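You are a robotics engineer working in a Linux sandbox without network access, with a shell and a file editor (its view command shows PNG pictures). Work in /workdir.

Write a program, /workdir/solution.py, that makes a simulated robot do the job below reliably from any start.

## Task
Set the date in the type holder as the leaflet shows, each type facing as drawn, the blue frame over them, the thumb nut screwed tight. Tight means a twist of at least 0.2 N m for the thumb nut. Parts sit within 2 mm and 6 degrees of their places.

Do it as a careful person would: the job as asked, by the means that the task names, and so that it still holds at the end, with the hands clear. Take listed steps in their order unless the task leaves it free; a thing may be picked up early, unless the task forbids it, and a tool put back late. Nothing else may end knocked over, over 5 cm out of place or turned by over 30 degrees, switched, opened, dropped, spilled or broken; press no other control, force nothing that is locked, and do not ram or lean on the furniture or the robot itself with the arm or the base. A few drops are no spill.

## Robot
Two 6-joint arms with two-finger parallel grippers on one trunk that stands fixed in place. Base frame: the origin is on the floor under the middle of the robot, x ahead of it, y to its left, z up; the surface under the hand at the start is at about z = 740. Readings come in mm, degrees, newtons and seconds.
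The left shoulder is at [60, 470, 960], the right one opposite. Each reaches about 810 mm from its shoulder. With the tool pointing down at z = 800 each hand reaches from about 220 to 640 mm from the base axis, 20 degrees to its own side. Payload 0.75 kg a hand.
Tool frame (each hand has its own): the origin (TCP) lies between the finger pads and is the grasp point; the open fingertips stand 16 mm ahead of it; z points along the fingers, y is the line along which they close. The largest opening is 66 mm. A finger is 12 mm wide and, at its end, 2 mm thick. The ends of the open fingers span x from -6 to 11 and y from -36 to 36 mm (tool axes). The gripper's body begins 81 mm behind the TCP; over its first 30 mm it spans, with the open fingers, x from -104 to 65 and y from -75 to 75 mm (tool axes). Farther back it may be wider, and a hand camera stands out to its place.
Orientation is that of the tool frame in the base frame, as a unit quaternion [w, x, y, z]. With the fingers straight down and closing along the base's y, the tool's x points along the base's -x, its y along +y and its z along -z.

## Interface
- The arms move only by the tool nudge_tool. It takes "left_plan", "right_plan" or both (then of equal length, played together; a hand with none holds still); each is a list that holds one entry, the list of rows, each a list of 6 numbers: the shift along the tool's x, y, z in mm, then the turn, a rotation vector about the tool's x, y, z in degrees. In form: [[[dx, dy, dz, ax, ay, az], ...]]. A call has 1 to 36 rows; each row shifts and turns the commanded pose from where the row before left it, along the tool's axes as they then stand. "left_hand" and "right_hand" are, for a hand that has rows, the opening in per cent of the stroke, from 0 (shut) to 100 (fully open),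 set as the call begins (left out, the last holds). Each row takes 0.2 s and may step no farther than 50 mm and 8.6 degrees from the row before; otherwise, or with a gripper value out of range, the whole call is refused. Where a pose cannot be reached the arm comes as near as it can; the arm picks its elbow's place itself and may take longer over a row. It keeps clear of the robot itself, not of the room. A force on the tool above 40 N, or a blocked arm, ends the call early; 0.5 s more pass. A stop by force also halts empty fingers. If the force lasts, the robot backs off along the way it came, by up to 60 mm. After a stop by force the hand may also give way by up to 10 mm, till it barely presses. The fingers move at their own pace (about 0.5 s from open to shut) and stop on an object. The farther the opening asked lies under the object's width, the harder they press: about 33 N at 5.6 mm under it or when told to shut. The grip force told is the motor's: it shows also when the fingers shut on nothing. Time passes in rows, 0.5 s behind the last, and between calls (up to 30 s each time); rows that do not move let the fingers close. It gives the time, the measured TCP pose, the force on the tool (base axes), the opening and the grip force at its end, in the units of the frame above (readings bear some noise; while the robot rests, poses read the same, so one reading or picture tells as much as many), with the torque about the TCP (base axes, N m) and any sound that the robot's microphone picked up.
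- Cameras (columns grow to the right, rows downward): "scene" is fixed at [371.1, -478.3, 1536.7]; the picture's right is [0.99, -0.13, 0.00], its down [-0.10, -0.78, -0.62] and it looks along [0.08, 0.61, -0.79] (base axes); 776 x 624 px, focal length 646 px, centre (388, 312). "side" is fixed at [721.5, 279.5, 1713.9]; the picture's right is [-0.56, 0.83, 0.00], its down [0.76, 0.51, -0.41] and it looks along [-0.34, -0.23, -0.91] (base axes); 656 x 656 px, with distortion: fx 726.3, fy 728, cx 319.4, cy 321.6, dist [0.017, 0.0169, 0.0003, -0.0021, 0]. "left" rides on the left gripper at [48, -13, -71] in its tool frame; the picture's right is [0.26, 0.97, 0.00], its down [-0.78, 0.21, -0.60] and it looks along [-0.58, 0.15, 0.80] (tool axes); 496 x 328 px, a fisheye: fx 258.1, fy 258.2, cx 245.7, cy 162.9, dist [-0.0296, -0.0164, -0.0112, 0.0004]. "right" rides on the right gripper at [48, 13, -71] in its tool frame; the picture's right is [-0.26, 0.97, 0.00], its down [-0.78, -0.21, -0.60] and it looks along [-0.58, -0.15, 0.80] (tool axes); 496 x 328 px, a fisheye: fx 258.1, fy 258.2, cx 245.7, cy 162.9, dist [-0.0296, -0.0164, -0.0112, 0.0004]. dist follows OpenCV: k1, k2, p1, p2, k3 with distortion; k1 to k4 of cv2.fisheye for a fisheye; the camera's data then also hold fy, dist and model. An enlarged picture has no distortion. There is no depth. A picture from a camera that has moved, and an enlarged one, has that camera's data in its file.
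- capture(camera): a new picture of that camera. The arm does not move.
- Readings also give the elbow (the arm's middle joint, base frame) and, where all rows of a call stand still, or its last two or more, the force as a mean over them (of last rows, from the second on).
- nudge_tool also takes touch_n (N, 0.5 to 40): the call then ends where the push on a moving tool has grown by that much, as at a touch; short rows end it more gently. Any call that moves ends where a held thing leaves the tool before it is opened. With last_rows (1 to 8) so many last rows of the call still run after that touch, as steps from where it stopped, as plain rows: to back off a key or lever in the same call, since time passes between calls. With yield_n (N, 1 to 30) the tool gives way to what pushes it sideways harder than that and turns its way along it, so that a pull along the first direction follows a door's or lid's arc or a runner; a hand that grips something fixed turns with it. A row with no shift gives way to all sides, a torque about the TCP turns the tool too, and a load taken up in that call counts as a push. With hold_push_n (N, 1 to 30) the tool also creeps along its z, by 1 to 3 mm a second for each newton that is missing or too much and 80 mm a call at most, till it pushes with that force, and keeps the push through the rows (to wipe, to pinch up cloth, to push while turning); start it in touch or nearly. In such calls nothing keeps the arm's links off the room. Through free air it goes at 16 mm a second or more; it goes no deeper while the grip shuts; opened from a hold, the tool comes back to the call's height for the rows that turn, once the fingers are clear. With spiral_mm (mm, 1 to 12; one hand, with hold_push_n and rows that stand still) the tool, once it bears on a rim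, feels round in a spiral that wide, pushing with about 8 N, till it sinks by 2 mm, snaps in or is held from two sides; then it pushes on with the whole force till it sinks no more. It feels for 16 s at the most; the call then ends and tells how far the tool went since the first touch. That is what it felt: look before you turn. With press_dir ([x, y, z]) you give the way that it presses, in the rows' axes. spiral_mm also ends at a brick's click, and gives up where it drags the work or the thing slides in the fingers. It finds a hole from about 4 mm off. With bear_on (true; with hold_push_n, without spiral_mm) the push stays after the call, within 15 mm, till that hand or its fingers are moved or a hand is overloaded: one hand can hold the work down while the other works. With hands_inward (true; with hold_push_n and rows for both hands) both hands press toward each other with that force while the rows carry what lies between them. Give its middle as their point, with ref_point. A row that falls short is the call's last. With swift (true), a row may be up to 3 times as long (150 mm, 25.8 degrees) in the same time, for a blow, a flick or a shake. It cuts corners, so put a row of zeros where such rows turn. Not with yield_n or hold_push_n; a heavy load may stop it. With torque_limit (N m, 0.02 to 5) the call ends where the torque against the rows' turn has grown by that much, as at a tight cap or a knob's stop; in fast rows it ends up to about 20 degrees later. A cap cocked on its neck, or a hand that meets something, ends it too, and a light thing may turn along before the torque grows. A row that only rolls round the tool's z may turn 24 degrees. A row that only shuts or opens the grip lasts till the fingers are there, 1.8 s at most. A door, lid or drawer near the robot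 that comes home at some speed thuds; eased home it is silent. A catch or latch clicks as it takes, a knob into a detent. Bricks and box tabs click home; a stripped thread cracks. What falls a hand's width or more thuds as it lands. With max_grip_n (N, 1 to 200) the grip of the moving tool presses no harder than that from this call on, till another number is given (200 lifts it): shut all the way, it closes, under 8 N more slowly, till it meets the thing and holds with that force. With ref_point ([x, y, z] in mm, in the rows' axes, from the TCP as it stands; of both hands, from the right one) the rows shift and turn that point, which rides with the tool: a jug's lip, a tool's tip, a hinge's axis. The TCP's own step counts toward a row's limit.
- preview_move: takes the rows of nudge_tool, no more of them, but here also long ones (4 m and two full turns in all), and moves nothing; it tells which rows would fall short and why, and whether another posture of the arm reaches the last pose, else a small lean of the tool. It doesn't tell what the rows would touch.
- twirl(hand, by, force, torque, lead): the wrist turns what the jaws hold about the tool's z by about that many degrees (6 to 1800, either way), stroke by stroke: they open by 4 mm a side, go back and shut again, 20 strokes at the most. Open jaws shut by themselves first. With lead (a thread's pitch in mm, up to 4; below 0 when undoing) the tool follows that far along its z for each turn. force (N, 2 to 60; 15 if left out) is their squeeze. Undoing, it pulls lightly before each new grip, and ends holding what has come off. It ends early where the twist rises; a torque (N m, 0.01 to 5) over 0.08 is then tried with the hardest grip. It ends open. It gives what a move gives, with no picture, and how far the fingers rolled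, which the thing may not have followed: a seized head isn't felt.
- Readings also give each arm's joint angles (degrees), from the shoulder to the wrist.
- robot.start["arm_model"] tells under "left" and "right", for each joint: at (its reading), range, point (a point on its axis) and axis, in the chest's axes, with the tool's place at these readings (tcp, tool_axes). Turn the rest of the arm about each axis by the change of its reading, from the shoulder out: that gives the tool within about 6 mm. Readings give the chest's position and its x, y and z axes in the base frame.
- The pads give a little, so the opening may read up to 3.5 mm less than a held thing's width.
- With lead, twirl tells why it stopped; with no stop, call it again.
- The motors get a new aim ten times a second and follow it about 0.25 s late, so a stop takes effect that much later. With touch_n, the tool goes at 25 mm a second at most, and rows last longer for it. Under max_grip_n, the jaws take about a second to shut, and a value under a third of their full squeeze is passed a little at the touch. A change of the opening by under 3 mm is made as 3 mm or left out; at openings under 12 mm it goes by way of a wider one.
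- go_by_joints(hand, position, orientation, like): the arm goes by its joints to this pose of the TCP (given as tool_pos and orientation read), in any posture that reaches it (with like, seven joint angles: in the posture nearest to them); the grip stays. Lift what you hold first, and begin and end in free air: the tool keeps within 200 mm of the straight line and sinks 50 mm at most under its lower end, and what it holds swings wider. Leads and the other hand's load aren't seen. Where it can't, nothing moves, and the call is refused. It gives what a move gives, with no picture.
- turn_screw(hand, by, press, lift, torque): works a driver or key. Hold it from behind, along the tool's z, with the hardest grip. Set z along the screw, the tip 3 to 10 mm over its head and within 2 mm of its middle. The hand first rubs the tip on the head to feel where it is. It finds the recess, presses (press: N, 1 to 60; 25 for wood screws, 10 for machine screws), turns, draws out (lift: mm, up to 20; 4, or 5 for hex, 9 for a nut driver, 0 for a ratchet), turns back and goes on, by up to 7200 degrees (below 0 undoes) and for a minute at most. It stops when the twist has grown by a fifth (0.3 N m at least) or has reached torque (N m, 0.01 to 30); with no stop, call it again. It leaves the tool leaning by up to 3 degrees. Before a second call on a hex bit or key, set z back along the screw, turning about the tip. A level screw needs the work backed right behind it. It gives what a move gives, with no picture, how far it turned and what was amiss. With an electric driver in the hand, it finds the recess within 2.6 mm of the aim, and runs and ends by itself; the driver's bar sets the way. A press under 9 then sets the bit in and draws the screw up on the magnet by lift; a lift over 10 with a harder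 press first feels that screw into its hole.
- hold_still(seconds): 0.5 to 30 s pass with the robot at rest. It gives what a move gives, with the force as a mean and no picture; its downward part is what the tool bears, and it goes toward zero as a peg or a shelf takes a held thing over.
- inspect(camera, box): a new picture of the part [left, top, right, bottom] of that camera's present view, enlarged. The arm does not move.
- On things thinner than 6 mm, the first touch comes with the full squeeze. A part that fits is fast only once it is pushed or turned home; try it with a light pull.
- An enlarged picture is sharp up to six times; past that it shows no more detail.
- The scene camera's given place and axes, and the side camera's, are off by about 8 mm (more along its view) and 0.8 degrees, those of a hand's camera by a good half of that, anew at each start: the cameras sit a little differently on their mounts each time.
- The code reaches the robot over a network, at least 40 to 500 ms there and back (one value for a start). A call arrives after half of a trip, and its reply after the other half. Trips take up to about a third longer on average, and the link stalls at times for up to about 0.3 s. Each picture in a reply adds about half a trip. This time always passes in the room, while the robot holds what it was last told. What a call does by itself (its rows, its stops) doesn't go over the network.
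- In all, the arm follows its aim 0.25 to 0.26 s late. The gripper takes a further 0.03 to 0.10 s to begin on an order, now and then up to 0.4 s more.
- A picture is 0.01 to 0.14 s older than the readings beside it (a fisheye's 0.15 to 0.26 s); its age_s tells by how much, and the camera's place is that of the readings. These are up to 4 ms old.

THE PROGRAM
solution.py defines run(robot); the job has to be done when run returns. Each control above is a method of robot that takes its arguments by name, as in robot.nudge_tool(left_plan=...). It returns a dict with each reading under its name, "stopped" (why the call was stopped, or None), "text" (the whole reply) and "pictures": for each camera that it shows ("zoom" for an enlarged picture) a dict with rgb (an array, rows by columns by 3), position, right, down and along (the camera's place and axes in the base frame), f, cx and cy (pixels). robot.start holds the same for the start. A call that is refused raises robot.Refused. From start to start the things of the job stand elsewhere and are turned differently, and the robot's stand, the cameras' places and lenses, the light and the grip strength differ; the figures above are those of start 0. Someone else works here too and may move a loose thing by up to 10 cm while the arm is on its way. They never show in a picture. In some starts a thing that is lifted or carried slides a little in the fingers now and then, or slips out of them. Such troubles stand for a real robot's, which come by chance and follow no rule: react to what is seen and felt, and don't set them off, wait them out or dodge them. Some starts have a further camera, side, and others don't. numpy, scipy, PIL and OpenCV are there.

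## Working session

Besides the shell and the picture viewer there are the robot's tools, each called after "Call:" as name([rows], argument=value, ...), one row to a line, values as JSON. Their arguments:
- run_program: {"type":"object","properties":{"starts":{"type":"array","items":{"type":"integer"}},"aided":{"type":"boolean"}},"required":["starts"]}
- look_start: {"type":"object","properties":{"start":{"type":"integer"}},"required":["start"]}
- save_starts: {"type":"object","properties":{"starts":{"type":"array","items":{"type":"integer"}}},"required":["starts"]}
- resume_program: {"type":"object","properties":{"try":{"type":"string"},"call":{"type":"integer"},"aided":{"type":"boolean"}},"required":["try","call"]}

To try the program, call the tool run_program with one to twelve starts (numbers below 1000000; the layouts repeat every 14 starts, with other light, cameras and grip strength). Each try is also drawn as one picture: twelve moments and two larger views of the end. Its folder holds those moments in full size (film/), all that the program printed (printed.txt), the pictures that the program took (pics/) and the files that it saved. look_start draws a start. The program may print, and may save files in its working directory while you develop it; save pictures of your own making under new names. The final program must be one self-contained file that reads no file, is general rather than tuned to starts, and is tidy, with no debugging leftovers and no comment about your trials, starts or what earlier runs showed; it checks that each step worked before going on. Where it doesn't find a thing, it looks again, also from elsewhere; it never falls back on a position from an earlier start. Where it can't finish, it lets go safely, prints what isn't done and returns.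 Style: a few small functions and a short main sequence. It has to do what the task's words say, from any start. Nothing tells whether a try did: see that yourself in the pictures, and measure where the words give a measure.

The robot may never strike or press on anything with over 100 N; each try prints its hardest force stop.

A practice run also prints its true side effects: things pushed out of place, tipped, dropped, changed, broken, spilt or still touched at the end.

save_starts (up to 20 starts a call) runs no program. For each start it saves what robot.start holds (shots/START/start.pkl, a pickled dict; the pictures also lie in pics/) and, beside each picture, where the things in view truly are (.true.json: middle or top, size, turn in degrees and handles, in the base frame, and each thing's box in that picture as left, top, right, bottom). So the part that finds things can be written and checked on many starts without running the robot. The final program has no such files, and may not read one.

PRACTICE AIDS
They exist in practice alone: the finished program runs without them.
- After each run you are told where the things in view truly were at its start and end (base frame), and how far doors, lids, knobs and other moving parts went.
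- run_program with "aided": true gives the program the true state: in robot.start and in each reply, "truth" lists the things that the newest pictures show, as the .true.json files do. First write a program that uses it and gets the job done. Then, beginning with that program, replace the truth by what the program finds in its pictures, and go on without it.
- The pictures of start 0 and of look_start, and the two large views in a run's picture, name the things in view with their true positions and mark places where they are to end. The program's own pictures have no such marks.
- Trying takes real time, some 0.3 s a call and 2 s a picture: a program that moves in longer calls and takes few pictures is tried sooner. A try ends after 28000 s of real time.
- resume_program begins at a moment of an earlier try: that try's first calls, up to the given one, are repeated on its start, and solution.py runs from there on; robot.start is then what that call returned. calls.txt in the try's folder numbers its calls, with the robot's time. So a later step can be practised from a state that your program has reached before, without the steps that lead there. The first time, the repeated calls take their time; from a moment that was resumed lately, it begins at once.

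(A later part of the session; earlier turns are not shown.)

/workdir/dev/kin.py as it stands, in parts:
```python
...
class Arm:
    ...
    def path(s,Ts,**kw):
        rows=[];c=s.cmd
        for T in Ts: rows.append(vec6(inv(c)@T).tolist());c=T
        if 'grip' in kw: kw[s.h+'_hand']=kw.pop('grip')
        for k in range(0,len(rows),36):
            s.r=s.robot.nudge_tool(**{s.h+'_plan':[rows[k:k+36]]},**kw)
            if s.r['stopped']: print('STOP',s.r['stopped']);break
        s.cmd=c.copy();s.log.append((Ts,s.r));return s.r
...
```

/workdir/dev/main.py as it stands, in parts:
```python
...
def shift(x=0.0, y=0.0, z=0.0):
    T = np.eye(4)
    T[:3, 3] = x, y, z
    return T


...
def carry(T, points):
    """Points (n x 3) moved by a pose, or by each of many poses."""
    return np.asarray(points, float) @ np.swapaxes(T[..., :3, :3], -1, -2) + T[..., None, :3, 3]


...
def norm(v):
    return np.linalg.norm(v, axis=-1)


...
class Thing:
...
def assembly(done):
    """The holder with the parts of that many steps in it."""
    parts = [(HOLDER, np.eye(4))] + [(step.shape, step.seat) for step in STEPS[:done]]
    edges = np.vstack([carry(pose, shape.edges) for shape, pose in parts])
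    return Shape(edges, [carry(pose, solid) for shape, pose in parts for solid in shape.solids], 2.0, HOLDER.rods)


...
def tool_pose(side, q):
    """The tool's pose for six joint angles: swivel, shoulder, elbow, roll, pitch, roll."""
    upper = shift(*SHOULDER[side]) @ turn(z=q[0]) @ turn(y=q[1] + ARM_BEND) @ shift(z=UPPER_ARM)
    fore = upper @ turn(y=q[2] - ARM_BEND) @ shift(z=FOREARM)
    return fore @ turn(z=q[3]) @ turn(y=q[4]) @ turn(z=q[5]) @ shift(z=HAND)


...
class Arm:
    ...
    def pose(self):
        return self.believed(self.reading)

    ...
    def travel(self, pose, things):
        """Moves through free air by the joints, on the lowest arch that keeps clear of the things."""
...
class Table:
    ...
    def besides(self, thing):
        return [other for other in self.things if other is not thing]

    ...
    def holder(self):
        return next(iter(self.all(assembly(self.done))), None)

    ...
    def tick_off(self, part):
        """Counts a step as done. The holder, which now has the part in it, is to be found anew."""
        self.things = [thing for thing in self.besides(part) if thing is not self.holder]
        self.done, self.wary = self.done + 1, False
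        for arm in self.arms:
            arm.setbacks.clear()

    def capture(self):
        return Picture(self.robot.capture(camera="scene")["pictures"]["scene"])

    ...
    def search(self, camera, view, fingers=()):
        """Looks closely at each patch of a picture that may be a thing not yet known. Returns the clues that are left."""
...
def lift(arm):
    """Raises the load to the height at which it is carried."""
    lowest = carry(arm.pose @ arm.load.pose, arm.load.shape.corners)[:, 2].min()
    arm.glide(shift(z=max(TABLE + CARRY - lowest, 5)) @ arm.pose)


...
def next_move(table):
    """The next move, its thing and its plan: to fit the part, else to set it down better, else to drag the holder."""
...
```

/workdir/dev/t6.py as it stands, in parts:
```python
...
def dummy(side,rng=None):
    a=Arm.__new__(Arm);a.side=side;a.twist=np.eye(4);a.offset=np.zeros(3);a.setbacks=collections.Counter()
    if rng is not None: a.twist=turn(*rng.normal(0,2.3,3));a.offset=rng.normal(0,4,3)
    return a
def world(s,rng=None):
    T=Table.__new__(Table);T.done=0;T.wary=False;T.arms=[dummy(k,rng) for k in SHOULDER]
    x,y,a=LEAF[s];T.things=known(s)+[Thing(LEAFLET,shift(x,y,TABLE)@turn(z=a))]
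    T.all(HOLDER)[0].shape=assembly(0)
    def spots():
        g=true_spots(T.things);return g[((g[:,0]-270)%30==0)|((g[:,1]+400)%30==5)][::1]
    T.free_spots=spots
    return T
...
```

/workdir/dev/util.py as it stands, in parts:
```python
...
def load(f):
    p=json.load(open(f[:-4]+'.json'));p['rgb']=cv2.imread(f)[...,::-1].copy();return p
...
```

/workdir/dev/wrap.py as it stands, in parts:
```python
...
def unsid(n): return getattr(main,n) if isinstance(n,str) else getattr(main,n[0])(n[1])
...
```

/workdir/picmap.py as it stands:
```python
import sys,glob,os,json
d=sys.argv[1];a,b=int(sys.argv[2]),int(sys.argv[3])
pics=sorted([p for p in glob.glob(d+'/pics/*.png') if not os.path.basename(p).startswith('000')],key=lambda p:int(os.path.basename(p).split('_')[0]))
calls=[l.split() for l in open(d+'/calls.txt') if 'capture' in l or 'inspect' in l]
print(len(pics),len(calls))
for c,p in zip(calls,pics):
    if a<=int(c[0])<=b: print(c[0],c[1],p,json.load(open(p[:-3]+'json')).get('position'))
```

```bash
cd /workdir; python3 - <<'E'
import glob,re,numpy as np
rows=[]
for f in sorted(glob.glob('runs/0[3-5]*/log.txt')):
    mv=None
    for l in open(f):
        if ' MOVE ' in l: mv=l
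        m=re.search(r'grip ([\d.]+) ([\d.]+) \[(.*)\]',l)
        if m:
            v=np.array(m[3].split(),float);rows.append((f,float(m[1]),float(m[2]),v,mv))
print(len(rows))
V=np.array([r[3] for r in rows]);print(np.percentile(np.abs(V),[50,90,99],axis=0).round(1))
for r in rows:
    if np.linalg.norm(r[3][:3])>2.3 or abs(r[1]-r[2])>1.8: print(r[0][5:18],r[1],r[2],r[3],(r[4] or '').strip()[:95])
E
awk '$1>=380 && $1<=394' runs/050_start152/follow.txt | cut -d' ' -f1-28
```

```text
540
[[0.4 0.4 0.6 0.1 0.1 0.2]
 [1.2 1.1 1.5 0.4 0.4 0.4]
 [2.2 2.5 3.4 0.6 0.6 0.7]]
031_start53/l 19.1 19.3 [ 1.3  1.8 -1.3 -0.6  0.1 -0.3] [151] MOVE 1 fit TYPE 7 [354.3 -20.8 754.5] left 19.05 0.00 19.30 [26.  0. 12.  0.  0.  0.]
031_start53/l 19.1 19.3 [-0.8 -1.8 -1.6  0.2 -0.2 -0.4] [208] MOVE 2 fit TYPE 1 [432.3  41.5 754.5] left 14.85 0.00 19.30 [-1.1  0.  12.   0.   0.   0.
031_start55/l 15.3 15.4 [ 1.8  2.2  1.7 -0.3  0.3  0. ] [152] MOVE 1 set_down TYPE 7 [ 616.8 -146.1  754.5] right 53.60 30.00 15.40 [ 530. -140.  740. 
031_start55/l 19.2 19.3 [-0.9 -1.1  1.9  0.1  0.1 -0.1] [286] MOVE 4 fit TYPE K [ 283.9 -468.9  754.5] right 41.06 10.00 19.30 [-44.6   0.   12.    0. 
031_start55/l 41.1 41.4 [ 0.3 -0.7 -2.3  0.1  0.2  0.1] [364] MOVE 5 fit FRAME None [565.9 153.2 758.5] left 56.11 2.50 41.40 [ 0.  0. 25.  0.  0.  0.]
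031_start57/l 25.1 19.3 [-0.3  0.7  0.5 -0.1 -0.1 -0. ] [796] MOVE 3 set_down TYPE None [423.9   0.3 748. ] right 156.53 0.00 19.30 [364.8 -37.4 748.  
034_start65/l 27.5 27.4 [-1.9 -3.8 -3.   0.4 -0.7  0. ] [253] MOVE 3 set_down TYPE None [ 596.  -158.5  748. ] right 284.10 10.00 27.40 [ 434.9 -293.6 
034_start68/l 28.8 41.4 [ 0.9 -2.4  1.   0.8  0.   0.1] [335] MOVE 5 fit FRAME None [421.6  49.1 781.3] left 24.98 16.37 41.40 [ 0.  0. 25.  0.  0.  0.
038_start56/l 19.1 19.3 [-1.4 -0.2 -2.4  0.1  0.  -0.3] [119] MOVE 0 fit TYPE 2 [361.8 -19.6 754.5] left 11.73 0.00 19.30 [44.5  0.  12.   0.   0.   0.
038_start56/l 19.1 19.3 [ 0.5  0.7 -2.7 -0.6 -0.3  0. ] [303] MOVE 4 fit TYPE K [436.9 -32.7 754.5] left 61.76 20.00 19.30 [-44.6   0.   12.    0.    0
038_start56/l 25.0 27.0 [ 1.   0.1  0.3  0.1 -0.1  0.3] [389] MOVE 6 set_down NUT None [625.1  64.  746. ] left 100.51 30.00 27 [550. 160. 740.   0.   
038_start59/l 25.8 27.0 [ 2.4  0.9 -1.9 -0.2  0.3  0.3] [365] MOVE 6 set_down NUT None [513.    5.8 746. ] right 64.86 20.00 27 [430.  60. 740.   0.   
038_start60/l 25.2 27.0 [ 4.2  1.1 -2.9 -0.2  0.3 -0.5] [424] MOVE 6 set_down NUT None [592.8  66.2 746. ] left 80.17 30.00 27 [450. -60. 740.   0.   0
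038_start60/l 24.8 27.0 [ 0.1 -0.7 -1.9  0.6 -0.2  0.3] [455] MOVE 6 fit NUT None [451.1 -62.2 746. ] right 12.00 0.00 27 [  88.     0.    37.7   -0.  
038_start62/l 24.9 27.0 [-0.3  0.9  1.1 -0.2  0.1  0.3] [491] MOVE 6 fit NUT None [434.9  95.4 746. ] left 12.00 0.00 27 [ 88.    0.   37.7   0.    0. 
038_start64/l 19.2 19.3 [-1.1  0.9 -2.4 -0.2 -0.5 -0.3] [63] MOVE 0 fit TYPE 2 [386.1   0.2 754.5] left 5.20 0.00 19.30 [44.5  0.  12.   0.   0.   0. ]
038_start64/l 26.9 19.3 [ 0.4 -0.1  1.4 -0.4 -0.5 -0. ] [179] MOVE 2 fit TYPE 1 [381.9 -66.9 754.5] left 38.89 20.00 19.30 [-1.1  0.  12.   0.   0.   0
038_start64/l 25.6 27.0 [-1.5 -0.6 -2.7  0.1  0.   0.3] [462] MOVE 6 set_down NUT None [595.  177.7 746. ] left 65.19 10.00 27 [550. 240. 740.   0.   0
038_start66/l 19.4 19.3 [-1.5 -1.9  0.4  0.4 -0.2  0.4] [235] MOVE 4 fit TYPE K [362.4 -15.7 754.5] left 12.39 0.00 19.30 [-44.6   0.   12.    0.    0.
041_start67/l 41.3 41.4 [ 0.1 -2.5 -1.   0.5 -0.   0.1] [437] MOVE 5 fit FRAME None [609.2 286.8 758.5] left 20.00 0.00 41.40 [ 0.  0. 25.  0.  0.  0.]
041_start69/l 25.1 27.0 [ 1.5  0.7  2.3 -0.2  0.2 -0.2] [493] MOVE 6 fit NUT None [329.1  39.2 746. ] right 19.87 0.00 27 [88.   0.  37.7  0.   0.  90.
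041_start71/l 25.1 27.0 [-0.1  0.6  0.4 -0.2  0.2 -0.3] [411] MOVE 6 fit NUT None [465.9 120.8 746. ] left 16.02 0.00 27 [ 88.    0.   37.7  -0.   -0. 
043_start79/l 29.8 29.5 [-0.7  0.4 -2.3 -0.3 -0.2 -0. ] [204] MOVE 3 set_down TYPE 2 [ 545.1 -186.5  748. ] right 328.53 0.00 29.50 [ 370.  -314.4  748
043_start81/l 25.0 27.0 [ 0.7 -1.1 -0.7  0.3  0.2 -0.4] [746] MOVE 6 fit NUT None [417.2 271.6 746. ] left 24.69 0.00 27 [ 88.    0.   37.7   0.    0. 
043_start85/l 19.0 19.3 [ 0.7  1.6 -4.5 -0.2  0.   0.2] [98] MOVE 1 fit TYPE 7 [375.3 -38.9 754.5] left 20.19 0.00 19.30 [26.  0. 12.  0.  0.  0.]
043_start85/l 19.2 19.3 [-1.3 -2.5 -1.8  0.6 -0.3  0.1] [266] MOVE 3 fit TYPE 2 [330.8 -58.9 754.5] left 19.05 0.00 19.30 [-19.6   0.   12.    0.    0.
044_start129/ 25.1 27.0 [ 0.8  0.2  0.3 -0.1  0.2  0.2] 
044_start129/ 25.1 27.0 [ 1.2 -1.4 -0.   0.5 -0.1 -0.1] [90] MOVE 0 fit NUT None [367.5   5.1 746. ] left 16.12 0.00 27 [ 88.    0.   37.7   0.    0.  
045_start129/ 25.1 27.0 [-1.9 -1.4  1.2 -0.1  0.  -0.2] 
046_start129/ 19.4 19.3 [-0.   0.7  2.2 -0.2  0.2  0.3] [241] MOVE 2 fit TYPE 1 [318.2 -46.  754.5] left 17.62 0.00 19.30 [-1.1  0.  12.   0.   0.   0.
046_start129/ 19.4 19.3 [ 1.3  2.   0.7 -0.5  0.3 -0.1] [365] MOVE 4 fit TYPE K [319.9 -42.9 754.5] left 1.20 0.00 19.30 [-44.6   0.   12.    0.    0. 
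046_start129/ 25.1 27.0 [ 0.6  0.2  0.7 -0.6  0.2  0.1] [738] MOVE 6 set_down NUT None [493.2 323.9 753.8] left 275.56 10.07 27 [430.  374.  752.9 -90.
046_start129/ 25.1 27.0 [-1.2 -0.9  0.7  0.3 -0.4 -0.2] [808] MOVE 6 fit NUT None [513.3 360.  746. ] left 16.18 0.00 27 [ 88.    0.   37.7   0.    0. 
047_start94/l 19.2 19.3 [ 1.8 -1.3 -2.5  0.4  0.5  0. ] [132] MOVE 1 fit TYPE 7 [360.2   2.2 754.5] left 20.82 0.00 19.30 [26.  0. 12.  0.  0.  0.]
047_start94/l 19.2 19.3 [ 0.6 -0.2  2.6 -0.   0.1 -0.2] [273] MOVE 4 set_down TYPE K [ 609.3 -253.2  754.5] right 11.65 0.00 19.30 [370.   0. 740.   0.
047_start94/l 25.2 27.0 [ 2.2 -1.   2.2  0.3  0.4 -0.7] [366] MOVE 6 fit NUT None [439.6  57.2 746. ] left 21.23 0.00 27 [ 88.    0.   37.7  -0.   -0. 
047_start95/l 19.2 19.3 [-0.7  0.2  2.4 -0.1 -0.1  0.1] [333] MOVE 2 fit TYPE 1 [455.7  20.3 754.5] left 14.85 0.00 19.30 [-1.1  0.  12.   0.   0.   0.
047_start95/l 19.2 19.3 [-1.7  0.2 -2.5  0.1 -0.3 -0. ] [434] MOVE 4 fit TYPE K [372.7 -35.7 754.5] left 1.20 0.00 19.30 [-44.6   0.   12.    0.    0. 
047_start97/l 8.9 9.5 [-0.6 -3.  -2.7  0.6  0.1 -0.1] [244] MOVE 5 set_down FRAME None [556.7 149.1 758.5] left 137.61 0.00 9.50 [330.   0. 740.   0.
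048_start132/ 19.1 19.3 [-0.8  0.4 -3.   0.  -0.1 -0.1] [272] MOVE 4 fit TYPE K [275.9 -23.6 754.5] left 20.29 0.00 19.30 [-44.6   0.   12.    0.    0.
048_start132/ 25.6 27.0 [ 1.2 -1.1 -1.8  0.   0.  -0.1] [378] MOVE 6 fit NUT None [393.5  38.1 746. ] left 19.92 0.00 27 [ 88.    0.   37.7   0.    0. 
048_start134/ 15.5 15.4 [-1.1  2.1 -0.1 -0.7  0.3  0.1] [288] MOVE 4 set_down TYPE K [597.5 -39.8 754.5] right 32.57 40.00 15.40 [470.  60. 740.   0.  
048_start135/ 27.4 27.4 [-2.1 -3.  -2.8  0.4 -0.5 -0.1] [201] MOVE 3 set_down TYPE None [ 539.4 -180.1  748. ] right 273.57 10.00 27.40 [ 374.9 -273.6 
048_start139/ 27.2 19.3 [ 3.  -0.2  5.8 -0.   0.9 -0. ] [30] MOVE 0 fit TYPE 2 [ 455.3 -168.6  754.5] right 16.66 10.00 19.30 [44.5  0.  12.   0.   0. 
048_start139/ 27.2 19.3 [-0.6 -0.6 -0.4  0.1 -0.2 -0. ] [73] MOVE 0 fit TYPE 2 [ 458.4 -168.7  754.5] right 41.07 20.00 19.30 [44.5  0.  12.   0.   0. 
048_start139/ 19.3 19.3 [-1.2 -0.7 -3.6  0.  -0.4  0.1] [112] MOVE 0 fit TYPE 2 [ 461.4 -172.   754.5] right 41.66 10.00 19.30 [44.5  0.  12.   0.   0.
048_start139/ 27.2 19.3 [-0.7 -0.1 -1.   0.2 -0.3 -0.2] [184] MOVE 1 fit TYPE 7 [ 633.8 -307.7  754.5] right 31.37 10.00 19.30 [26.  0. 12.  0.  0.  0.
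048_start139/ 27.2 19.3 [-2.6  1.5  4.3 -0.3 -0.5  0.2] [226] MOVE 1 fit TYPE 7 [ 622.8 -308.9  754.5] right 34.51 10.00 19.30 [26.  0. 12.  0.  0.  0.
048_start139/ 27.2 19.3 [ 0.2 -0.   1.   0.  -0.1 -0.1] [270] MOVE 1 fit TYPE 7 [ 627.5 -307.9  754.5] right 41.71 20.00 19.30 [26.  0. 12.  0.  0.  0.
048_start139/ 19.3 19.3 [ 5.1 -0.5 -3.6  0.2  0.5  0.2] [312] MOVE 1 fit TYPE 7 [ 629.4 -311.7  754.5] right 48.14 20.00 19.30 [26.  0. 12.  0.  0.  0.
048_start139/ 27.2 19.3 [ 0.3  0.   1.1  0.  -0.2  0.3] [353] MOVE 2 fit TYPE 1 [ 481.  -439.1  754.5] right 14.85 0.00 19.30 [-1.1  0.  12.   0.   0. 
048_start139/ 27.2 19.3 [ 1.5 -3.8  4.1 -0.   0.4  0.5] [393] MOVE 2 fit TYPE 1 [ 482.7 -439.4  754.5] right 29.09 10.00 19.30 [-1.1  0.  12.   0.   0.
048_start139/ 19.3 19.3 [-2.  -2.  -2.6 -0.2 -0.3  0.3] [435] MOVE 2 fit TYPE 1 [ 483.9 -447.5  754.5] right 39.85 0.00 19.30 [-1.1  0.  12.   0.   0. 
048_start139/ 19.3 19.3 [ 2.  -0.2 -2.7  0.2  0.4 -0.5] [507] MOVE 3 fit TYPE 2 [ 336.2 -224.3  754.5] right 35.89 0.00 19.30 [-19.6   0.   12.    0.  
048_start139/ 26.8 19.3 [ 0.1  0.7 -0.5 -0.3 -0.3 -0.7] [550] MOVE 4 fit TYPE K [ 282.3 -464.6  754.5] right 46.57 20.00 19.30 [-44.6   0.   12.    0. 
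048_start139/ 27.2 19.3 [-0.   0.3  0.  -0.2 -0.1 -0.2] [586] MOVE 4 fit TYPE K [ 288.1 -458.4  754.5] right 38.83 10.00 19.30 [-44.6   0.   12.    0. 
048_start139/ 27.2 19.3 [-0.4  0.8  1.3 -0.2 -0.4 -0.2] [625] MOVE 4 fit TYPE K [ 285.4 -461.6  754.5] right 46.56 10.00 19.30 [-44.6   0.   12.    0. 
048_start139/ 27.2 19.3 [-0.1 -0.1  0.7 -0.1 -0.3 -0.4] [662] MOVE 4 fit TYPE K [ 286.3 -458.4  754.5] right 55.87 20.00 19.30 [-44.6   0.   12.    0. 
048_start139/ 27.2 19.3 [-1.9 -0.5 -0.7 -0.1 -0.3 -0.8] [698] MOVE 4 fit TYPE K [ 290.1 -456.2  754.5] right 62.31 10.00 19.30 [-44.6   0.   12.    0. 
048_start139/ 27.4 19.3 [-0.   1.  -0.2  0.1 -0.  -0.2] [733] MOVE 4 fit TYPE K [ 292.3 -452.8  754.5] right 63.52 10.00 19.30 [-44.6   0.   12.    0. 
048_start139/ 27.2 19.3 [-0.3  0.1 -0.7 -0.3 -0.3  0.3] [768] MOVE 4 fit TYPE K [ 291.8 -453.6  754.5] right 68.55 20.00 19.30 [-44.6   0.   12.    0. 
048_start139/ 27.2 19.3 [ 0.2  0.1  1.   0.  -0.   0.1] [803] MOVE 4 fit TYPE K [ 291.5 -454.1  754.5] right 81.37 20.00 19.30 [-44.6   0.   12.    0. 
048_start139/ 27.2 19.3 [ 0.2  0.1  0.6  0.2  0.3 -0.5] [837] MOVE 4 fit TYPE K [ 293.6 -450.5  754.5] right 87.28 10.00 19.30 [-44.6   0.   12.    0. 
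048_start139/ 27.2 19.3 [-0.4  1.2 -1.4 -0.1 -0.  -0.2] [874] MOVE 4 fit TYPE K [ 296.3 -448.7  754.5] right 87.65 10.00 19.30 [-44.6   0.   12.    0. 
048_start139/ 27.2 19.3 [-0.1 -0.4 -0.8  0.3 -0.  -0. ] [911] MOVE 4 fit TYPE K [ 294.3 -449.7  754.5] right 89.99 20.00 19.30 [-44.6   0.   12.    0. 
048_start139/ 27.2 19.3 [-0.4  0.2  0.   0.3 -0.3  0.3] [949] MOVE 4 set_down TYPE K [ 292.1 -452.3  754.5] right 23.33 30.00 19.30 [ 330. -320.  740. 
048_start139/ 27.2 19.3 [-1.2 -0.4 -1.4  0.1  0.  -0.5] [1014] MOVE 4 fit TYPE K [ 339.3 -312.8  754.5] right 1.20 0.00 19.30 [-44.6   0.   12.    0.  
048_start139/ 24.1 19.3 [ 0.5 -0.3 -2.1 -0.  -0.  -0.4] [1053] MOVE 4 fit TYPE K [ 343.  -313.9  754.5] right 17.01 0.00 19.30 [-44.6   0.   12.    0. 
048_start139/ 27.2 19.3 [ 0.1  0.9  2.5 -0.3  0.2 -0.1] [1094] MOVE 4 fit TYPE K [ 345.1 -313.9  754.5] right 22.50 10.00 19.30 [-44.6   0.   12.    0.
048_start140/ 19.2 19.3 [ 0.2  1.3  2.1 -0.2 -0.1 -0.2] [366] MOVE 4 fit TYPE K [329.9 -20.  754.5] left 1.20 0.00 19.30 [-44.6   0.   12.    0.    0. 
048_start140/ 25.6 27.0 [ 0.  -3.4  0.5  0.   0.  -0.1] [474] MOVE 6 set_down NUT None [603.3  68.1 746. ] left 98.48 30.00 27 [550. 180. 740.   0.   0
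050_start148/ 19.2 19.3 [ 0.  -0.4 -2.5  0.3 -0.1 -0.3] [116] MOVE 0 fit TYPE 2 [427.3  19.4 754.5] left 1.20 0.00 19.30 [44.5  0.  12.   0.   0.   0. 
050_start148/ 19.2 19.3 [-1.8 -1.2  1.5  0.3 -0.3  0.3] [209] MOVE 1 set_down TYPE 7 [ 633.1 -174.2  754.5] right 53.02 30.00 19.30 [450.  40. 740.   0
050_start148/ 27.0 27.0 [-1.1 -1.3  1.8  0.5 -0.1  0.5] [457] MOVE 6 set_down NUT None [596.3 172.2 746. ] left 65.29 20.00 27 [570. 240. 740.   0.   0
382 1 1 27 -80.398 -30.724 135.008 0.116 75.057 -0.816 -21.433 55.692 45.558 -9.253 73.298 -117.562 -21.071 54.969 44.743 -9.183 73.154 -118.141 -21.115 55.242 46.326 -9.149 72.825 -117.385
384 1 1 5 -21.115 55.242 46.326 -9.149 72.825 -117.385 -22.421 61.218 39.963 -8.953 72.876 -120.833 -22.695 60.65 38.968 -8.794 72.78 -121.447 -22.443 60.856 40.306 -8.764 72.799 -121.208
387 1 1 1 -22.464 61.115 40.208 -8.882 72.675 -121.179 -22.929 62.417 38.245 -8.845 73.305 -121.55 -23.197 61.989 37.146 -8.755 73.216 -122.089 -22.839 61.984 39.319 -8.93 72.424 -121.45
388 1 1 4 -22.839 61.984 39.319 -8.93 72.424 -121.45 -23.193 64.733 37.25 -8.881 71.961 -121.605 -23.487 64.473 35.973 -8.741 71.932 -122.164 -23.044 65.02 37.128 -9.025 71.702 -121.512
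390 1 1 1 -23.044 65.02 37.128 -9.025 71.702 -121.512 -23.175 65.131 37.206 -8.911 71.646 -121.344 -23.515 64.755 36.666 -8.757 71.643 -121.221 -23.188 65.713 36.897 -8.731 72.111 -121.48
391 1 1 1 -23.188 65.713 36.897 -8.731 72.111 -121.48 -23.175 65.131 37.206 -8.911 71.646 -121.344 -23.241 63.222 36.758 -8.875 71.596 -121.194 -23.19 65.337 37.657 -8.751 71.379 -121.306
392 1 1 1 -23.19 65.337 37.657 -8.751 71.379 -121.306 -23.175 65.131 37.206 -8.911 71.646 -121.344 -23.241 63.14 35.923 -8.891 71.623 -121.551 -23.195 64.943 37.753 -8.893 71.232 -121.371
394 1 1 6 -23.21 64.895 37.603 -8.993 71.472 -121.304 -23.21 61.46 35.49 -8.751 76.954 -122.193 -23.276 59.548 34.035 -8.633 76.973 -122.751 -23.218 61.823 35.718 -8.95 76.525 -122.338
```

```bash
cd /workdir; python3 picmap.py runs/049_start148 195 260 | grep -v "\-5[0-9][0-9]\.[0-9], 1[45]" | cut -c1-120; python3 picmap.py runs/049_start148 195 260 | grep scene | cut -c1-100;  awk '$1>=225 && $1<=250' runs/049_start148/calls.txt | tr '\n' ';'; grep -h "left the tool" runs/*/log.txt | grep FAILED | grep -o "row [0-9]*" | sort -k2 -n | uniq -c | tr '\n' ' '
```

```text
281 281
195 383.0 runs/049_start148/pics/227_left.png [346.4, 60.9, 944.4]
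199 396.2 runs/049_start148/pics/232_right.png [374.3, -244.1, 1016.1]
203 407.3 runs/049_start148/pics/236_left.png [377.6, 249.2, 1013.0]
207 419.3 runs/049_start148/pics/241_right.png [352.2, -23.5, 1013.6]
211 431.1 runs/049_start148/pics/245_right.png [253.9, -363.4, 1013.3]
215 443.1 runs/049_start148/pics/250_left.png [258.2, 110.3, 1013.8]
217 448.6 runs/049_start148/pics/252_scene.png [252.0, 883.4, 1834.4]
218 449.8 runs/049_start148/pics/253_zoom.png [252.0, 883.4, 1834.4]
219 452.4 runs/049_start148/pics/254_zoom.png [252.0, 883.4, 1834.4]
220 453.7 runs/049_start148/pics/255_zoom.png [252.0, 883.4, 1834.4]
221 454.7 runs/049_start148/pics/256_zoom.png [252.0, 883.4, 1834.4]
222 455.5 runs/049_start148/pics/257_zoom.png [252.0, 883.4, 1834.4]
223 456.3 runs/049_start148/pics/258_zoom.png [252.0, 883.4, 1834.4]
224 457.2 runs/049_start148/pics/259_zoom.png [252.0, 883.4, 1834.4]
225 458.1 runs/049_start148/pics/260_zoom.png [252.0, 883.4, 1834.4]
228 466.8 runs/049_start148/pics/263_left.png [346.1, 59.7, 945.2]
232 479.9 runs/049_start148/pics/268_right.png [374.0, -244.7, 1013.8]
236 491.5 runs/049_start148/pics/272_left.png [378.6, 250.0, 1013.1]
240 503.3 runs/049_start148/pics/277_right.png [353.8, -24.2, 1013.7]
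244 515.4 runs/049_start148/pics/281_right.png [254.0, -363.2, 1014.7]
248 527.2 runs/049_start148/pics/285_left.png [257.7, 109.9, 1013.8]
250 532.5 runs/049_start148/pics/288_scene.png [252.0, 883.4, 1834.4]
251 533.9 runs/049_start148/pics/289_zoom.png [252.0, 883.4, 1834.4]
252 536.8 runs/049_start148/pics/290_zoom.png [252.0, 883.4, 1834.4]
253 538.1 runs/049_start148/pics/291_zoom.png [252.0, 883.4, 1834.4]
254 539.3 runs/049_start148/pics/292_zoom.png [252.0, 883.4, 1834.4]
255 540.2 runs/049_start148/pics/293_zoom.png [252.0, 883.4, 1834.4]
256 541.2 runs/049_start148/pics/294_zoom.png [252.0, 883.4, 1834.4]
257 542.2 runs/049_start148/pics/295_zoom.png [252.0, 883.4, 1834.4]
258 543.2 runs/049_start148/pics/296_zoom.png [252.0, 883.4, 1834.4]
217 448.6 runs/049_start148/pics/252_scene.png [252.0, 883.4, 1834.4]
250 532.5 runs/049_start148/pics/288_scene.png [252.0, 883.4, 1834.4]
225 458.1 s inspect;226 460.3 s nudge_tool;227 466.5 s nudge_tool;228 466.8 s capture;229 473.1 s nudge_tool;230 475.0 s nudge_tool;231 479.5 s nudge_tool;232 479.9 s capture;233 484.6 s nudge_tool;234 486.4 s nudge_tool;235 491.1 s nudge_tool;236 491.5 s capture;237 496.0 s nudge_tool;238 497.8 s nudge_tool;239 503.0 s nudge_tool;240 503.3 s capture;241 508.4 s nudge_tool;242 510.2 s nudge_tool;243 514.9 s nudge_tool;244 515.4 s capture;245 520.1 s nudge_tool;246 522.0 s nudge_tool;247 526.9 s nudge_tool;248 527.2 s capture;249 532.1 s nudge_tool;250 532.5 s capture;      2 row 1       1 row 4       2 row 5       9 row 6       4 row 7       3 row 8       2 row 9       1 row 23       2 row 24       2 row 29       1 row 33       1 row 35 
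```

```bash
cd /workdir; python3 picmap.py runs/049_start148 150 195 | cut -c1-120; awk '$1>=160 && $1<=180' runs/049_start148/calls.txt | tr '\n' ';'; for f in runs/0[3-5]*/log.txt; do awk -v f=$f '/ MOVE /{if(p){print "   ->",$0; p=0}; m=$0} /FAILED.*left the tool/{print f, m, $9,$10,$11,$12; p=1}' $f; done | cut -c1-170
```

```text
281 281
151 288.5 runs/049_start148/pics/179_zoom.png [454.1, 193.5, 884.6]
154 296.3 runs/049_start148/pics/183_scene.png [252.0, 883.4, 1834.4]
155 296.9 runs/049_start148/pics/184_zoom.png [252.0, 883.4, 1834.4]
158 308.7 runs/049_start148/pics/187_zoom.png [377.7, 15.2, 887.8]
160 311.5 runs/049_start148/pics/189_zoom.png [376.9, 5.9, 852.0]
164 317.2 runs/049_start148/pics/194_zoom.png [376.3, -0.5, 828.9]
179 344.2 runs/049_start148/pics/210_scene.png [252.0, 883.4, 1834.4]
180 345.5 runs/049_start148/pics/211_zoom.png [252.0, 883.4, 1834.4]
181 348.2 runs/049_start148/pics/212_zoom.png [252.0, 883.4, 1834.4]
182 349.5 runs/049_start148/pics/213_zoom.png [252.0, 883.4, 1834.4]
183 350.6 runs/049_start148/pics/214_zoom.png [252.0, 883.4, 1834.4]
184 351.5 runs/049_start148/pics/215_zoom.png [252.0, 883.4, 1834.4]
185 352.4 runs/049_start148/pics/216_zoom.png [252.0, 883.4, 1834.4]
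186 353.3 runs/049_start148/pics/217_zoom.png [252.0, 883.4, 1834.4]
187 354.2 runs/049_start148/pics/218_zoom.png [252.0, 883.4, 1834.4]
190 363.9 runs/049_start148/pics/222_zoom.png [382.2, 74.6, 942.2]
192 374.4 runs/049_start148/pics/224_scene.png [252.0, 883.4, 1834.4]
195 383.0 runs/049_start148/pics/227_left.png [346.4, 60.9, 944.4]
160 311.5 s inspect;161 314.2 s nudge_tool;162 315.2 s nudge_tool;163 316.9 s nudge_tool;164 317.2 s inspect;165 318.8 s nudge_tool;166 319.8 s nudge_tool;167 321.0 s nudge_tool;168 322.1 s nudge_tool;169 323.1 s nudge_tool;170 325.2 s nudge_tool;171 327.5 s nudge_tool;172 332.1 s nudge_tool;173 333.2 s go_by_joints;174 334.3 s nudge_tool;175 335.4 s nudge_tool;176 337.5 s nudge_tool;177 339.6 s nudge_tool;178 343.8 s nudge_tool;179 344.2 s capture;180 345.5 s inspect;runs/031_start57/log.txt [92] MOVE 0 fit TYPE 2 [393.2  34.6 754.5] left 5.20 0.00 19.30 [44.5  0.  12.   0.   0.   0. ] in row 9 (left
   -> [145] MOVE 0 set_down TYPE 2 [ 349.4 -348.3  754.5] right 19.56 0.00 19.30 [330. -20. 740.   0.   0.  80.]
runs/031_start57/log.txt [372] MOVE 2 fit TYPE 1 [344.5  -2.2 754.5] left 16.91 0.00 19.30 [-1.1  0.  12.   0.   0.   0. ] in row 6 (left
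   -> [413] MOVE 2 fit TYPE 1 [341.4   1.  754.5] left 16.91 0.00 19.30 [-1.1  0.  12.   0.   0.   0. ]
runs/031_start57/log.txt [443] MOVE 3 set_down TYPE None [498.8 198.2 753.4] left 158.53 5.28 15.40 [470. 155. 754.  90.   0.   0.] in row 6 (left
   -> [483] MOVE 3 set_down TYPE None [505.6 206.  753.3] left 171.87 2.94 15.40 [483.  147.5 754.   80.9 -46.7 -46.7]
runs/031_start57/log.txt [746] MOVE 3 set_down TYPE None [425.9 -36.8 753.9] right 158.04 12.55 15.40 [364.8 -37.4 754.  -64.3 -76.6  76.6] in row 8 (right
   -> [796] MOVE 3 set_down TYPE None [423.9   0.3 748. ] right 156.53 0.00 19.30 [364.8 -37.4 748.    7.9 -89.8   7.9]
runs/034_start61/log.txt [202] MOVE 3 fit TYPE 2 [396.2  -5.5 754.5] left 21.91 0.00 19.30 [-19.6   0.   12.    0.    0.    0. ] in row 6 (left
   -> [244] MOVE 3 fit TYPE 2 [403.3  -0.1 754.5] left 22.31 0.00 19.30 [-19.6   0.   12.    0.    0.    0. ]
runs/037_start65/log.txt [40] MOVE 6 fit NUT None [481.6 -43.1 789.1] right 0.00 0.00 27 [  88.     0.    37.7   -0.    -0.  -150. ] in row 23 (right
   -> [96] MOVE 6 tighten NUT None [ 392.1 -120.   781. ] right -0.00 0.00 27 [ 88.    0.   37.7   0.    0.  -30. ]
runs/038_start56/log.txt [30] MOVE 0 fit TYPE 2 [ 343.3 -222.9  754.5] right 44.93 10.00 19.30 [44.5  0.  12.   0.   0.   0. ] in row 1 (right
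   -> [81] MOVE 0 set_down TYPE 2 [602.1 -82.1 754.5] right 40.63 30.00 19.30 [350. -20. 740.   0.   0. -60.]
runs/038_start60/log.txt [128] MOVE 1 fit TYPE 7 [470.7  55.7 754.5] left 19.05 0.00 19.30 [26.  0. 12.  0.  0.  0.] in row 8 (left
   -> [171] MOVE 1 set_down TYPE None [514.2  36.2 748. ] left 272.73 20.00 27.40 [430.   26.4 757.3 -83.7  83.7  58.6]
runs/038_start62/log.txt [31] MOVE 0 set_down TYPE 2 [554.6  21.  754.5] right 31.29 30.00 15.40 [ 370.    0.  740.   -0.   -0. -140.] in row 7 (right
   -> [86] MOVE 0 set_down TYPE 2 [545.   28.6 754.5] left 29.46 30.00 19.30 [370.   0. 740.   0.   0.  60.]
runs/038_start62/log.txt [86] MOVE 0 set_down TYPE 2 [545.   28.6 754.5] left 29.46 30.00 19.30 [370.   0. 740.   0.   0.  60.] in row 4 (left
   -> [133] MOVE 0 set_down TYPE 2 [ 617.7 -163.   754.5] right 26.61 20.00 19.30 [ 370.    0.  740.   -0.   -0. -100.]
runs/038_start64/log.txt [377] MOVE 5 fit FRAME None [501.9 370.1 758.5] left 20.00 0.00 41.40 [ 0.  0. 25.  0.  0.  0.] in row 6 (left
   -> [419] MOVE 5 fit FRAME None [509.1 370.  757.1] left 20.00 0.00 41.40 [ 0.  0. 25.  0.  0.  0.]
runs/041_start67/log.txt [167] MOVE 1 fit TYPE 7 [332.1 -33.8 754.5] left 19.05 0.00 19.30 [26.  0. 12.  0.  0.  0.] in row 5 (left
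   -> [211] MOVE 1 fit TYPE 7 [330.2 -42.4 754.5] left 19.05 0.00 19.30 [26.  0. 12.  0.  0.  0.]
runs/041_start69/log.txt [257] MOVE 4 fit TYPE K [ 294.9 -446.8  754.5] right 33.92 0.00 19.30 [-44.6   0.   12.    0.    0.    0. ] in row 7 (right
   -> [299] MOVE 4 set_down TYPE None [ 315.2 -456.8  748. ] right 43.83 40.00 19.30 [ 390. -300.  740.    0.    0.  -60.]
runs/043_start75/log.txt [222] MOVE 3 fit TYPE 2 [414.8  17.5 754.5] left 19.05 0.00 19.30 [-19.6   0.   12.    0.    0.    0. ] in row 24 (left
   -> [263] MOVE 3 set_down TYPE None [388.6  18.3 753.7] left 276.47 9.73 15.40 [316.6  77.6 759.2 -89.3  75.  -52.5]
runs/043_start75/log.txt [435] MOVE 5 fit FRAME None [601.4 350.3 758.5] left 20.00 0.00 41.40 [ 0.  0. 25.  0.  0.  0.] in row 33 (left
   -> [477] MOVE 5 fit FRAME None [511.7 150.2 786.2] left 26.91 0.00 41.40 [ 0.  0. 25.  0.  0.  0.]
runs/043_start77/log.txt [287] MOVE 5 fit FRAME None [572.3 226.1 758.5] left 72.52 20.00 41.40 [ 0.  0. 25.  0.  0.  0.] in row 29 (left
   -> [327] MOVE 5 fit FRAME None [500.1 112.7 742.5] left 102.32 20.00 41.40 [ 0.  0. 25.  0.  0.  0.]
runs/043_start81/log.txt [127] MOVE 1 set_down TYPE 7 [ 417.  -214.5  754.5] right 25.79 0.00 19.30 [350.   0. 740.   0.   0.   0.] in row 5 (right
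   -> [169] MOVE 1 set_down TYPE 7 [ 413.4 -204.9  754.5] right 25.48 0.00 19.30 [350.   0. 740.   0.   0. -80.]
runs/043_start81/log.txt [593] MOVE 5 fit FRAME None [615.  323.9 758.5] left 20.00 0.00 41.40 [ 0.  0. 25.  0.  0.  0.] in row 6 (left
   -> [631] MOVE 5 fit FRAME None [615.2 327.9 760.2] left 20.00 0.00 41.40 [ 0.  0. 25.  0.  0.  0.]
runs/043_start81/log.txt [631] MOVE 5 fit FRAME None [615.2 327.9 760.2] left 20.00 0.00 41.40 [ 0.  0. 25.  0.  0.  0.] in row 6 (left
   -> [670] MOVE 5 fit FRAME None [565.8 293.4 754.3] left 20.00 0.00 41.40 [ 0.  0. 25.  0.  0.  0.]
runs/043_start81/log.txt [670] MOVE 5 fit FRAME None [565.8 293.4 754.3] left 20.00 0.00 41.40 [ 0.  0. 25.  0.  0.  0.] in row 7 (left
   -> [710] MOVE 5 fit FRAME None [533.6 252.7 748.8] left 36.67 0.00 41.40 [ 0.  0. 25.  0.  0.  0.]
runs/047_start95/log.txt [262] MOVE 2 set_down TYPE 1 [614.1 -63.3 754.5] right 48.89 40.00 19.30 [450.  20. 740.   0.   0.  20.] in row 9 (right
   -> [302] MOVE 2 set_down TYPE None [569.8 -11.7 753.3] right 70.99 43.68 15.40 [444.   18.9 745.9 -20.8  17.4 -78.6]
runs/047_start99/log.txt [123] MOVE 2 set_down TYPE None [ 505.1 -350.6  756.3] right 52.55 40.00 19.30 [330. -40. 740.   0.   0. -80.] in row 7 (right
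   -> [165] MOVE 2 set_down TYPE None [ 503.9 -372.6  748. ] right 63.52 40.00 19.30 [330. -40. 740.   0.   0. -60.]
runs/047_start99/log.txt [165] MOVE 2 set_down TYPE None [ 503.9 -372.6  748. ] right 63.52 40.00 19.30 [330. -40. 740.   0.   0. -60.] in row 35 (right
runs/048_start133/log.txt [253] MOVE 4 fit TYPE K [ 446.2 -337.1  754.5] right 1.20 0.00 19.30 [-44.6   0.   12.    0.    0.    0. ] in row 6 (right
   -> [293] MOVE 4 fit TYPE K [ 445.7 -332.4  754.5] right 1.20 0.00 19.30 [-44.6   0.   12.    0.    0.    0. ]
runs/048_start137/log.txt [163] MOVE 0 fit TYPE 2 [437.7  57.1 754.5] left 1.20 0.00 19.30 [44.5  0.  12.   0.   0.   0. ] in row 8 (left
   -> [205] MOVE 0 fit TYPE 2 [326.2 -25.2 754.5] left 1.45 0.00 19.30 [44.5  0.  12.   0.   0.   0. ]
runs/048_start140/log.txt [203] MOVE 3 fit TYPE 2 [336.9 -16.8 754.5] left 19.05 0.00 19.30 [-19.6   0.   12.    0.    0.    0. ] in row 29 (left
   -> [248] MOVE 3 set_down TYPE None [421.2  59.8 768.4] left 266.97 5.76 27.40 [450.  166.4 757.3 -83.7  83.7  58.6]
runs/048_start140/log.txt [396] MOVE 5 fit FRAME None [452.5 371.2 758.5] left 20.00 0.00 41.40 [  0.   0.  25.   0.   0. 180.] in row 24 (left
   -> [435] MOVE 5 fit FRAME None [387.4 129.  742.5] left 96.52 10.30 41.40 [ 0.  0. 25.  0.  0.  0.]
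runs/050_start148/log.txt [162] MOVE 1 set_down TYPE 7 [ 627.8 -165.3  754.5] right 58.34 30.00 19.30 [450.  40. 740.   0.   0.  80.] in row 6 (right
   -> [209] MOVE 1 set_down TYPE 7 [ 633.1 -174.2  754.5] right 53.02 30.00 19.30 [450.  40. 740.   0.   0.  80.]
```

```bash
cd /workdir; cat > solution.py <<'E'
import sys;sys.path.insert(0,'/workdir/dev')
from wrap import *
def run(robot):
    s=robot.start
    for k in ('left_tool_pos','left_orientation','left_finger_gap','left_grip_force','left_contact_force','left_joint angles'): print(k,s[k])
    print(s['text'][-400:])
    for k in range(2):
        r=robot.capture(camera='scene');cv2.imwrite(f'a{k}.png',r['pictures']['scene']['rgb'][...,::-1])
        print([t for t in (r['truth']['things'] if isinstance(r['truth'],dict) else r['truth']) if 'one' in t['name']])
E
```

```text
(no output)
```

Call:
resume_program(try="049_start148", call=172, aided=true)

```text
start 148: the program ran to its end; ended at 333 s after 2 calls; force stops 0; side effects: date type is still touched; picture: runs/053_start148/film.png
truly, at the start (base frame, mm): type holder middle [396.0, 105.0, 761.0], turned 49.0 degrees; figure one type middle [381.0, -76.0, 755.0], turned -99.0 degrees; letter kay type middle [594.0, -41.0, 755.0], turned 102.0 degrees; figure two type middle [306.0, -313.0, 755.0], turned 60.0 degrees; figure seven type middle [626.0, -163.0, 755.0], turned 73.0 degrees; figure two type middle [332.0, -100.0, 755.0], turned 51.0 degrees; blue clamp frame middle [504.0, 365.0, 758.0], turned -79.0 degrees; thumb nut middle [598.0, 171.0, 746.0], turned -5.0 degrees; figure five type middle [476.0, -176.0, 763.0], turned -90.0 degrees; frame rest middle [504.0, 365.0, 748.0], turned -79.0 degrees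; type board middle [505.0, -245.0, 744.0], turned -90.0 degrees; figure three type middle [534.0, -245.0, 763.0], turned -90.0 degrees; blue dosing cup middle [515.0, 520.0, 758.0], turned -90.0 degrees; blue dosing cup middle [440.0, 565.0, 758.0], turned -90.0 degrees; steel hopper middle [625.0, 500.0, 786.0], turned -90.0 degrees
truly, at the end (base frame, mm): type holder middle [396.0, 105.0, 761.0], turned 49.0 degrees; figure one type middle [82.0, 57.0, 155.0], turned -3.0 degrees; letter kay type middle [594.0, -41.0, 755.0], turned 102.0 degrees; figure two type middle [306.0, -313.0, 755.0], turned 60.0 degrees; figure seven type middle [435.0, 149.0, 767.0], turned 48.0 degrees; figure two type middle [447.0, 163.0, 767.0], turned 49.0 degrees; blue clamp frame middle [504.0, 365.0, 758.0], turned -79.0 degrees; thumb nut middle [598.0, 171.0, 746.0], turned -5.0 degrees; figure five type middle [476.0, -176.0, 763.0], turned -90.0 degrees; frame rest middle [504.0, 365.0, 748.0], turned -79.0 degrees; type board middle [505.0, -245.0, 744.0], turned -90.0 degrees; figure three type middle [534.0, -245.0, 763.0], turned -90.0 degrees
left_tool_pos [328.7, 89.6, 933.4]
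left_orientation [0.022, 0.331, 0.941, -0.073]
left_finger_gap 0.0
left_grip_force 24.9
left_contact_force [-0.8, 0.0, 0.9]
left_joint angles [52.3, 19.6, 0.0, 88.2, 6.2, 65.7, 11.3]
t_grip_force: 0.0
right_joint angles: [80.3, -31.0, 0.0, 135.4, 0.2, 74.9, 0.1]
right_elbow: [42.9, -572.2, 1248.2]
left joints allow a turn about the tool's z of: [180.0, -160.0]
chest position: [0.1, -0.0, 959.9]
chest axes: [[1.0, 0.0, 0.0], [0.0, 1.0, 0.0], [0.0, 0.0, 1.0]]
heard: thud, thud
stopped in row 15 (left hand): the held thing left the tool; the commanded pose is now the measured one
[{'name': 'figure one type', 'centre': [82.0, 57.0, 155.0], 'size': [16.0, 28.0, 31.0], 'yaw': -3.0, 'tilt': 0, 'foot_top_z': [140.0, 170.0]}]
[{'name': 'figure one type', 'centre': [82.0, 57.0, 155.0], 'size': [16.0, 28.0, 31.0], 'yaw': -3.0, 'tilt': 0, 'foot_top_z': [140.0, 170.0]}]
```

```bash
cd /workdir/dev; cat > t8.py <<'E'
"""heights of loaded travels in the offline plans"""
from t6 import *
import pickle
def plans(s):
    T=world(s);out=[]
    for _ in range(25):
        if T.done==7: break
        move,t,plan=next_move(T)
        if move in(fit,set_down):
            target=T.holder.pose@plan.target if move is fit else plan.target
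            out.append(dict(s=s,move=move.__name__,shape=sid(t.shape),side=plan.arm.side,start=t.pose.copy(),target=target,tool=plan.grasp.tool,width=plan.grasp.width,others=[(sid(o.shape),o.pose.copy()) for o in T.besides(t)]))
        if move in(drag,set_down): t.pose=plan.target
        else:
            h=T.holder;T.tick_off(t);T.things.append(Thing(assembly(T.done),h.pose))
    return out
if __name__=='__main__':
    a=list(map(int,sys.argv[2:]));pickle.dump([p for s in a for p in plans(s)],open(sys.argv[1],'wb'))
E
cat > t9.py <<'E'
from t6 import *
import pickle
P=[p for f in('/tmp/pa.pkl','/tmp/pb.pkl') for p in pickle.load(open(f,'rb'))]
def setq(a,pose):
    x,y,z,w=Rotation.from_matrix(pose[:3,:3]).as_quat();a.reply[a.side+'_tool_pos']=pose[:3,3].tolist();a.reply[a.side+'_orientation']=[w,x,y,z]
rows=[]
for p in P:
    a=dummy(p['side']);sh=unsid(p['shape']);a.reply={a.side+'_finger_gap':p['width']};a.load=Thing(sh,inv(p['tool']))
    others=[Thing(unsid(n),T) for n,T in p['others']]
    setq(a,p['start']@p['tool']);got=[]
    a.glide=lambda pose,*k:setq(a,pose);lift(a)
    a.follow=lambda path:got.append(path)
    up=CARRY if p['move']=='set_down' else {TYPE:14,FRAME:21,NUT:8}[sh]+30
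    if hasattr(main,'heights'): up=main.heights(p)
    a.travel(shift(z=up)@p['target']@p['tool'],others)
    poses=np.array([tool_pose(a.side,q) for q in got[0]]);low=carry(poses@a.load.pose,sh.corners)[...,2].min(1)-TABLE
    room=a.room(poses,others)
    rows.append((low.max(),low.min(),low.mean(),room.min(),poses[:,0,3].min(),len(poses)))
    if low.max()>90 or room.min()<10: print(p['s'],p['move'],p['shape'],p['side'],np.round(rows[-1]),room[[0,-1]])
print(len(rows));print(np.percentile(rows,[0,10,50,75,90,100],axis=0))
E
(./py t8.py /tmp/pa.pkl 0 1 2 3 4 5 6 & ./py t8.py /tmp/pb.pkl 7 8 9 10 11 12 13; wait); ./py t9.py
```

```text
0 fit TYPE right [116.  56.  86.  20. 335.  31.] [30.  21.9]
0 set_down TYPE right [ 94.  62.  74.  30. 331.  47.] [30. 30.]
1 fit TYPE left [188.  56. 123.  20. 273.  45.] [30.  21.9]
1 fit TYPE left [156.  56. 105.  15. 338.  34.] [30.  15.1]
1 set_down TYPE right [187.  62. 125.  15. 420.  21.] [28.1 30. ]
1 fit FRAME left [ 96.  62.  82.  30. 349.  38.] [30. 30.]
2 fit TYPE left [151.  56. 104.  20. 331.  35.] [30.  21.9]
2 fit TYPE right [166.  56. 113.  15. 336.  37.] [30.  15.1]
3 fit TYPE left [155.  56. 105.  20. 331.  15.] [30.  21.9]
3 fit TYPE left [155.  56. 105.  15. 340.  44.] [30.  15.1]
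3 fit TYPE left [153.  56. 104.  15. 307.  28.] [30.  15.1]
4 fit TYPE right [179.  56. 121.  15. 292.  10.] [30.  15.1]
5 fit TYPE left [178.  56. 121.  22. 328.  11.] [30.  21.9]
5 fit TYPE left [179.  56. 121.  15. 348.  24.] [30.  15.1]
6 fit TYPE left [150.  56. 103.  15. 308.  24.] [30.  15.1]
6 fit TYPE left [152.  56. 104.  15. 369.  26.] [30.  15.1]
6 fit TYPE left [181.  56. 121.  15. 291.  26.] [30.  15.1]
7 fit TYPE right [180.  56. 121.  15. 284.  18.] [30.  15.1]
8 fit TYPE left [150.  56. 103.  22. 393.  10.] [30.  21.9]
8 fit TYPE left [168.  56. 114.  15. 318.  34.] [30.  15.1]
8 fit TYPE left [182.  56. 121.  15. 309.  11.] [30.  15.1]
8 fit TYPE left [181.  56. 121.  15. 326.  49.] [30.  15.1]
9 fit TYPE right [179.  56. 121.  22. 389.  24.] [30. 22.]
9 fit TYPE right [179.  56. 121.  15. 366.  29.] [30.  15.1]
9 fit TYPE left [179.  56. 121.  15. 282.  12.] [30.  15.1]
9 set_down NUT left [102.  62.  81.  30. 360.  62.] [30. 30.]
10 fit TYPE left [111.  56.  83.  21. 342.  17.] [30. 22.]
11 fit TYPE left [179.  56. 121.  20. 322.  47.] [30. 22.]
11 fit TYPE left [181.  56. 121.  15. 350.  24.] [30.  15.1]
11 fit TYPE left [182.  56. 121.  15. 341.  37.] [30.  15.1]
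12 fit TYPE right [154.  56. 105.  22. 345.  23.] [30. 22.]
12 fit TYPE right [175.  56. 118.  15. 350.  39.] [30.  15.1]
12 fit TYPE left [179.  56. 121.  15. 360.  10.] [30.  15.1]
12 fit TYPE right [190.  56. 123.  15. 336.  16.] [30.  15.1]
13 fit TYPE right [176.  56. 119.  21. 382.  30.] [30.  21.9]
13 fit TYPE right [185.  56. 122.  15. 398.  18.] [30.  15.1]
13 fit TYPE right [183.  56. 122.  15. 318.  11.] [30.  15.1]
13 fit TYPE right [209.  56. 130.  15. 280.  35.] [30.  15.1]
13 fit FRAME left [ 94.  63.  81.  30. 384.  14.] [30. 30.]
147
[[ 61.6  32.4  47.1  14.6 273.    6. ]
 [ 62.   56.   58.9  15.1 311.4  11. ]
 [ 75.7  56.   68.6  26.5 355.3  23. ]
 [ 94.9  62.   81.2  30.  390.9  34. ]
 [179.2  62.1 120.9  30.  446.5  45.8]
 [208.7  63.2 129.7  30.  540.   62. ]]
```

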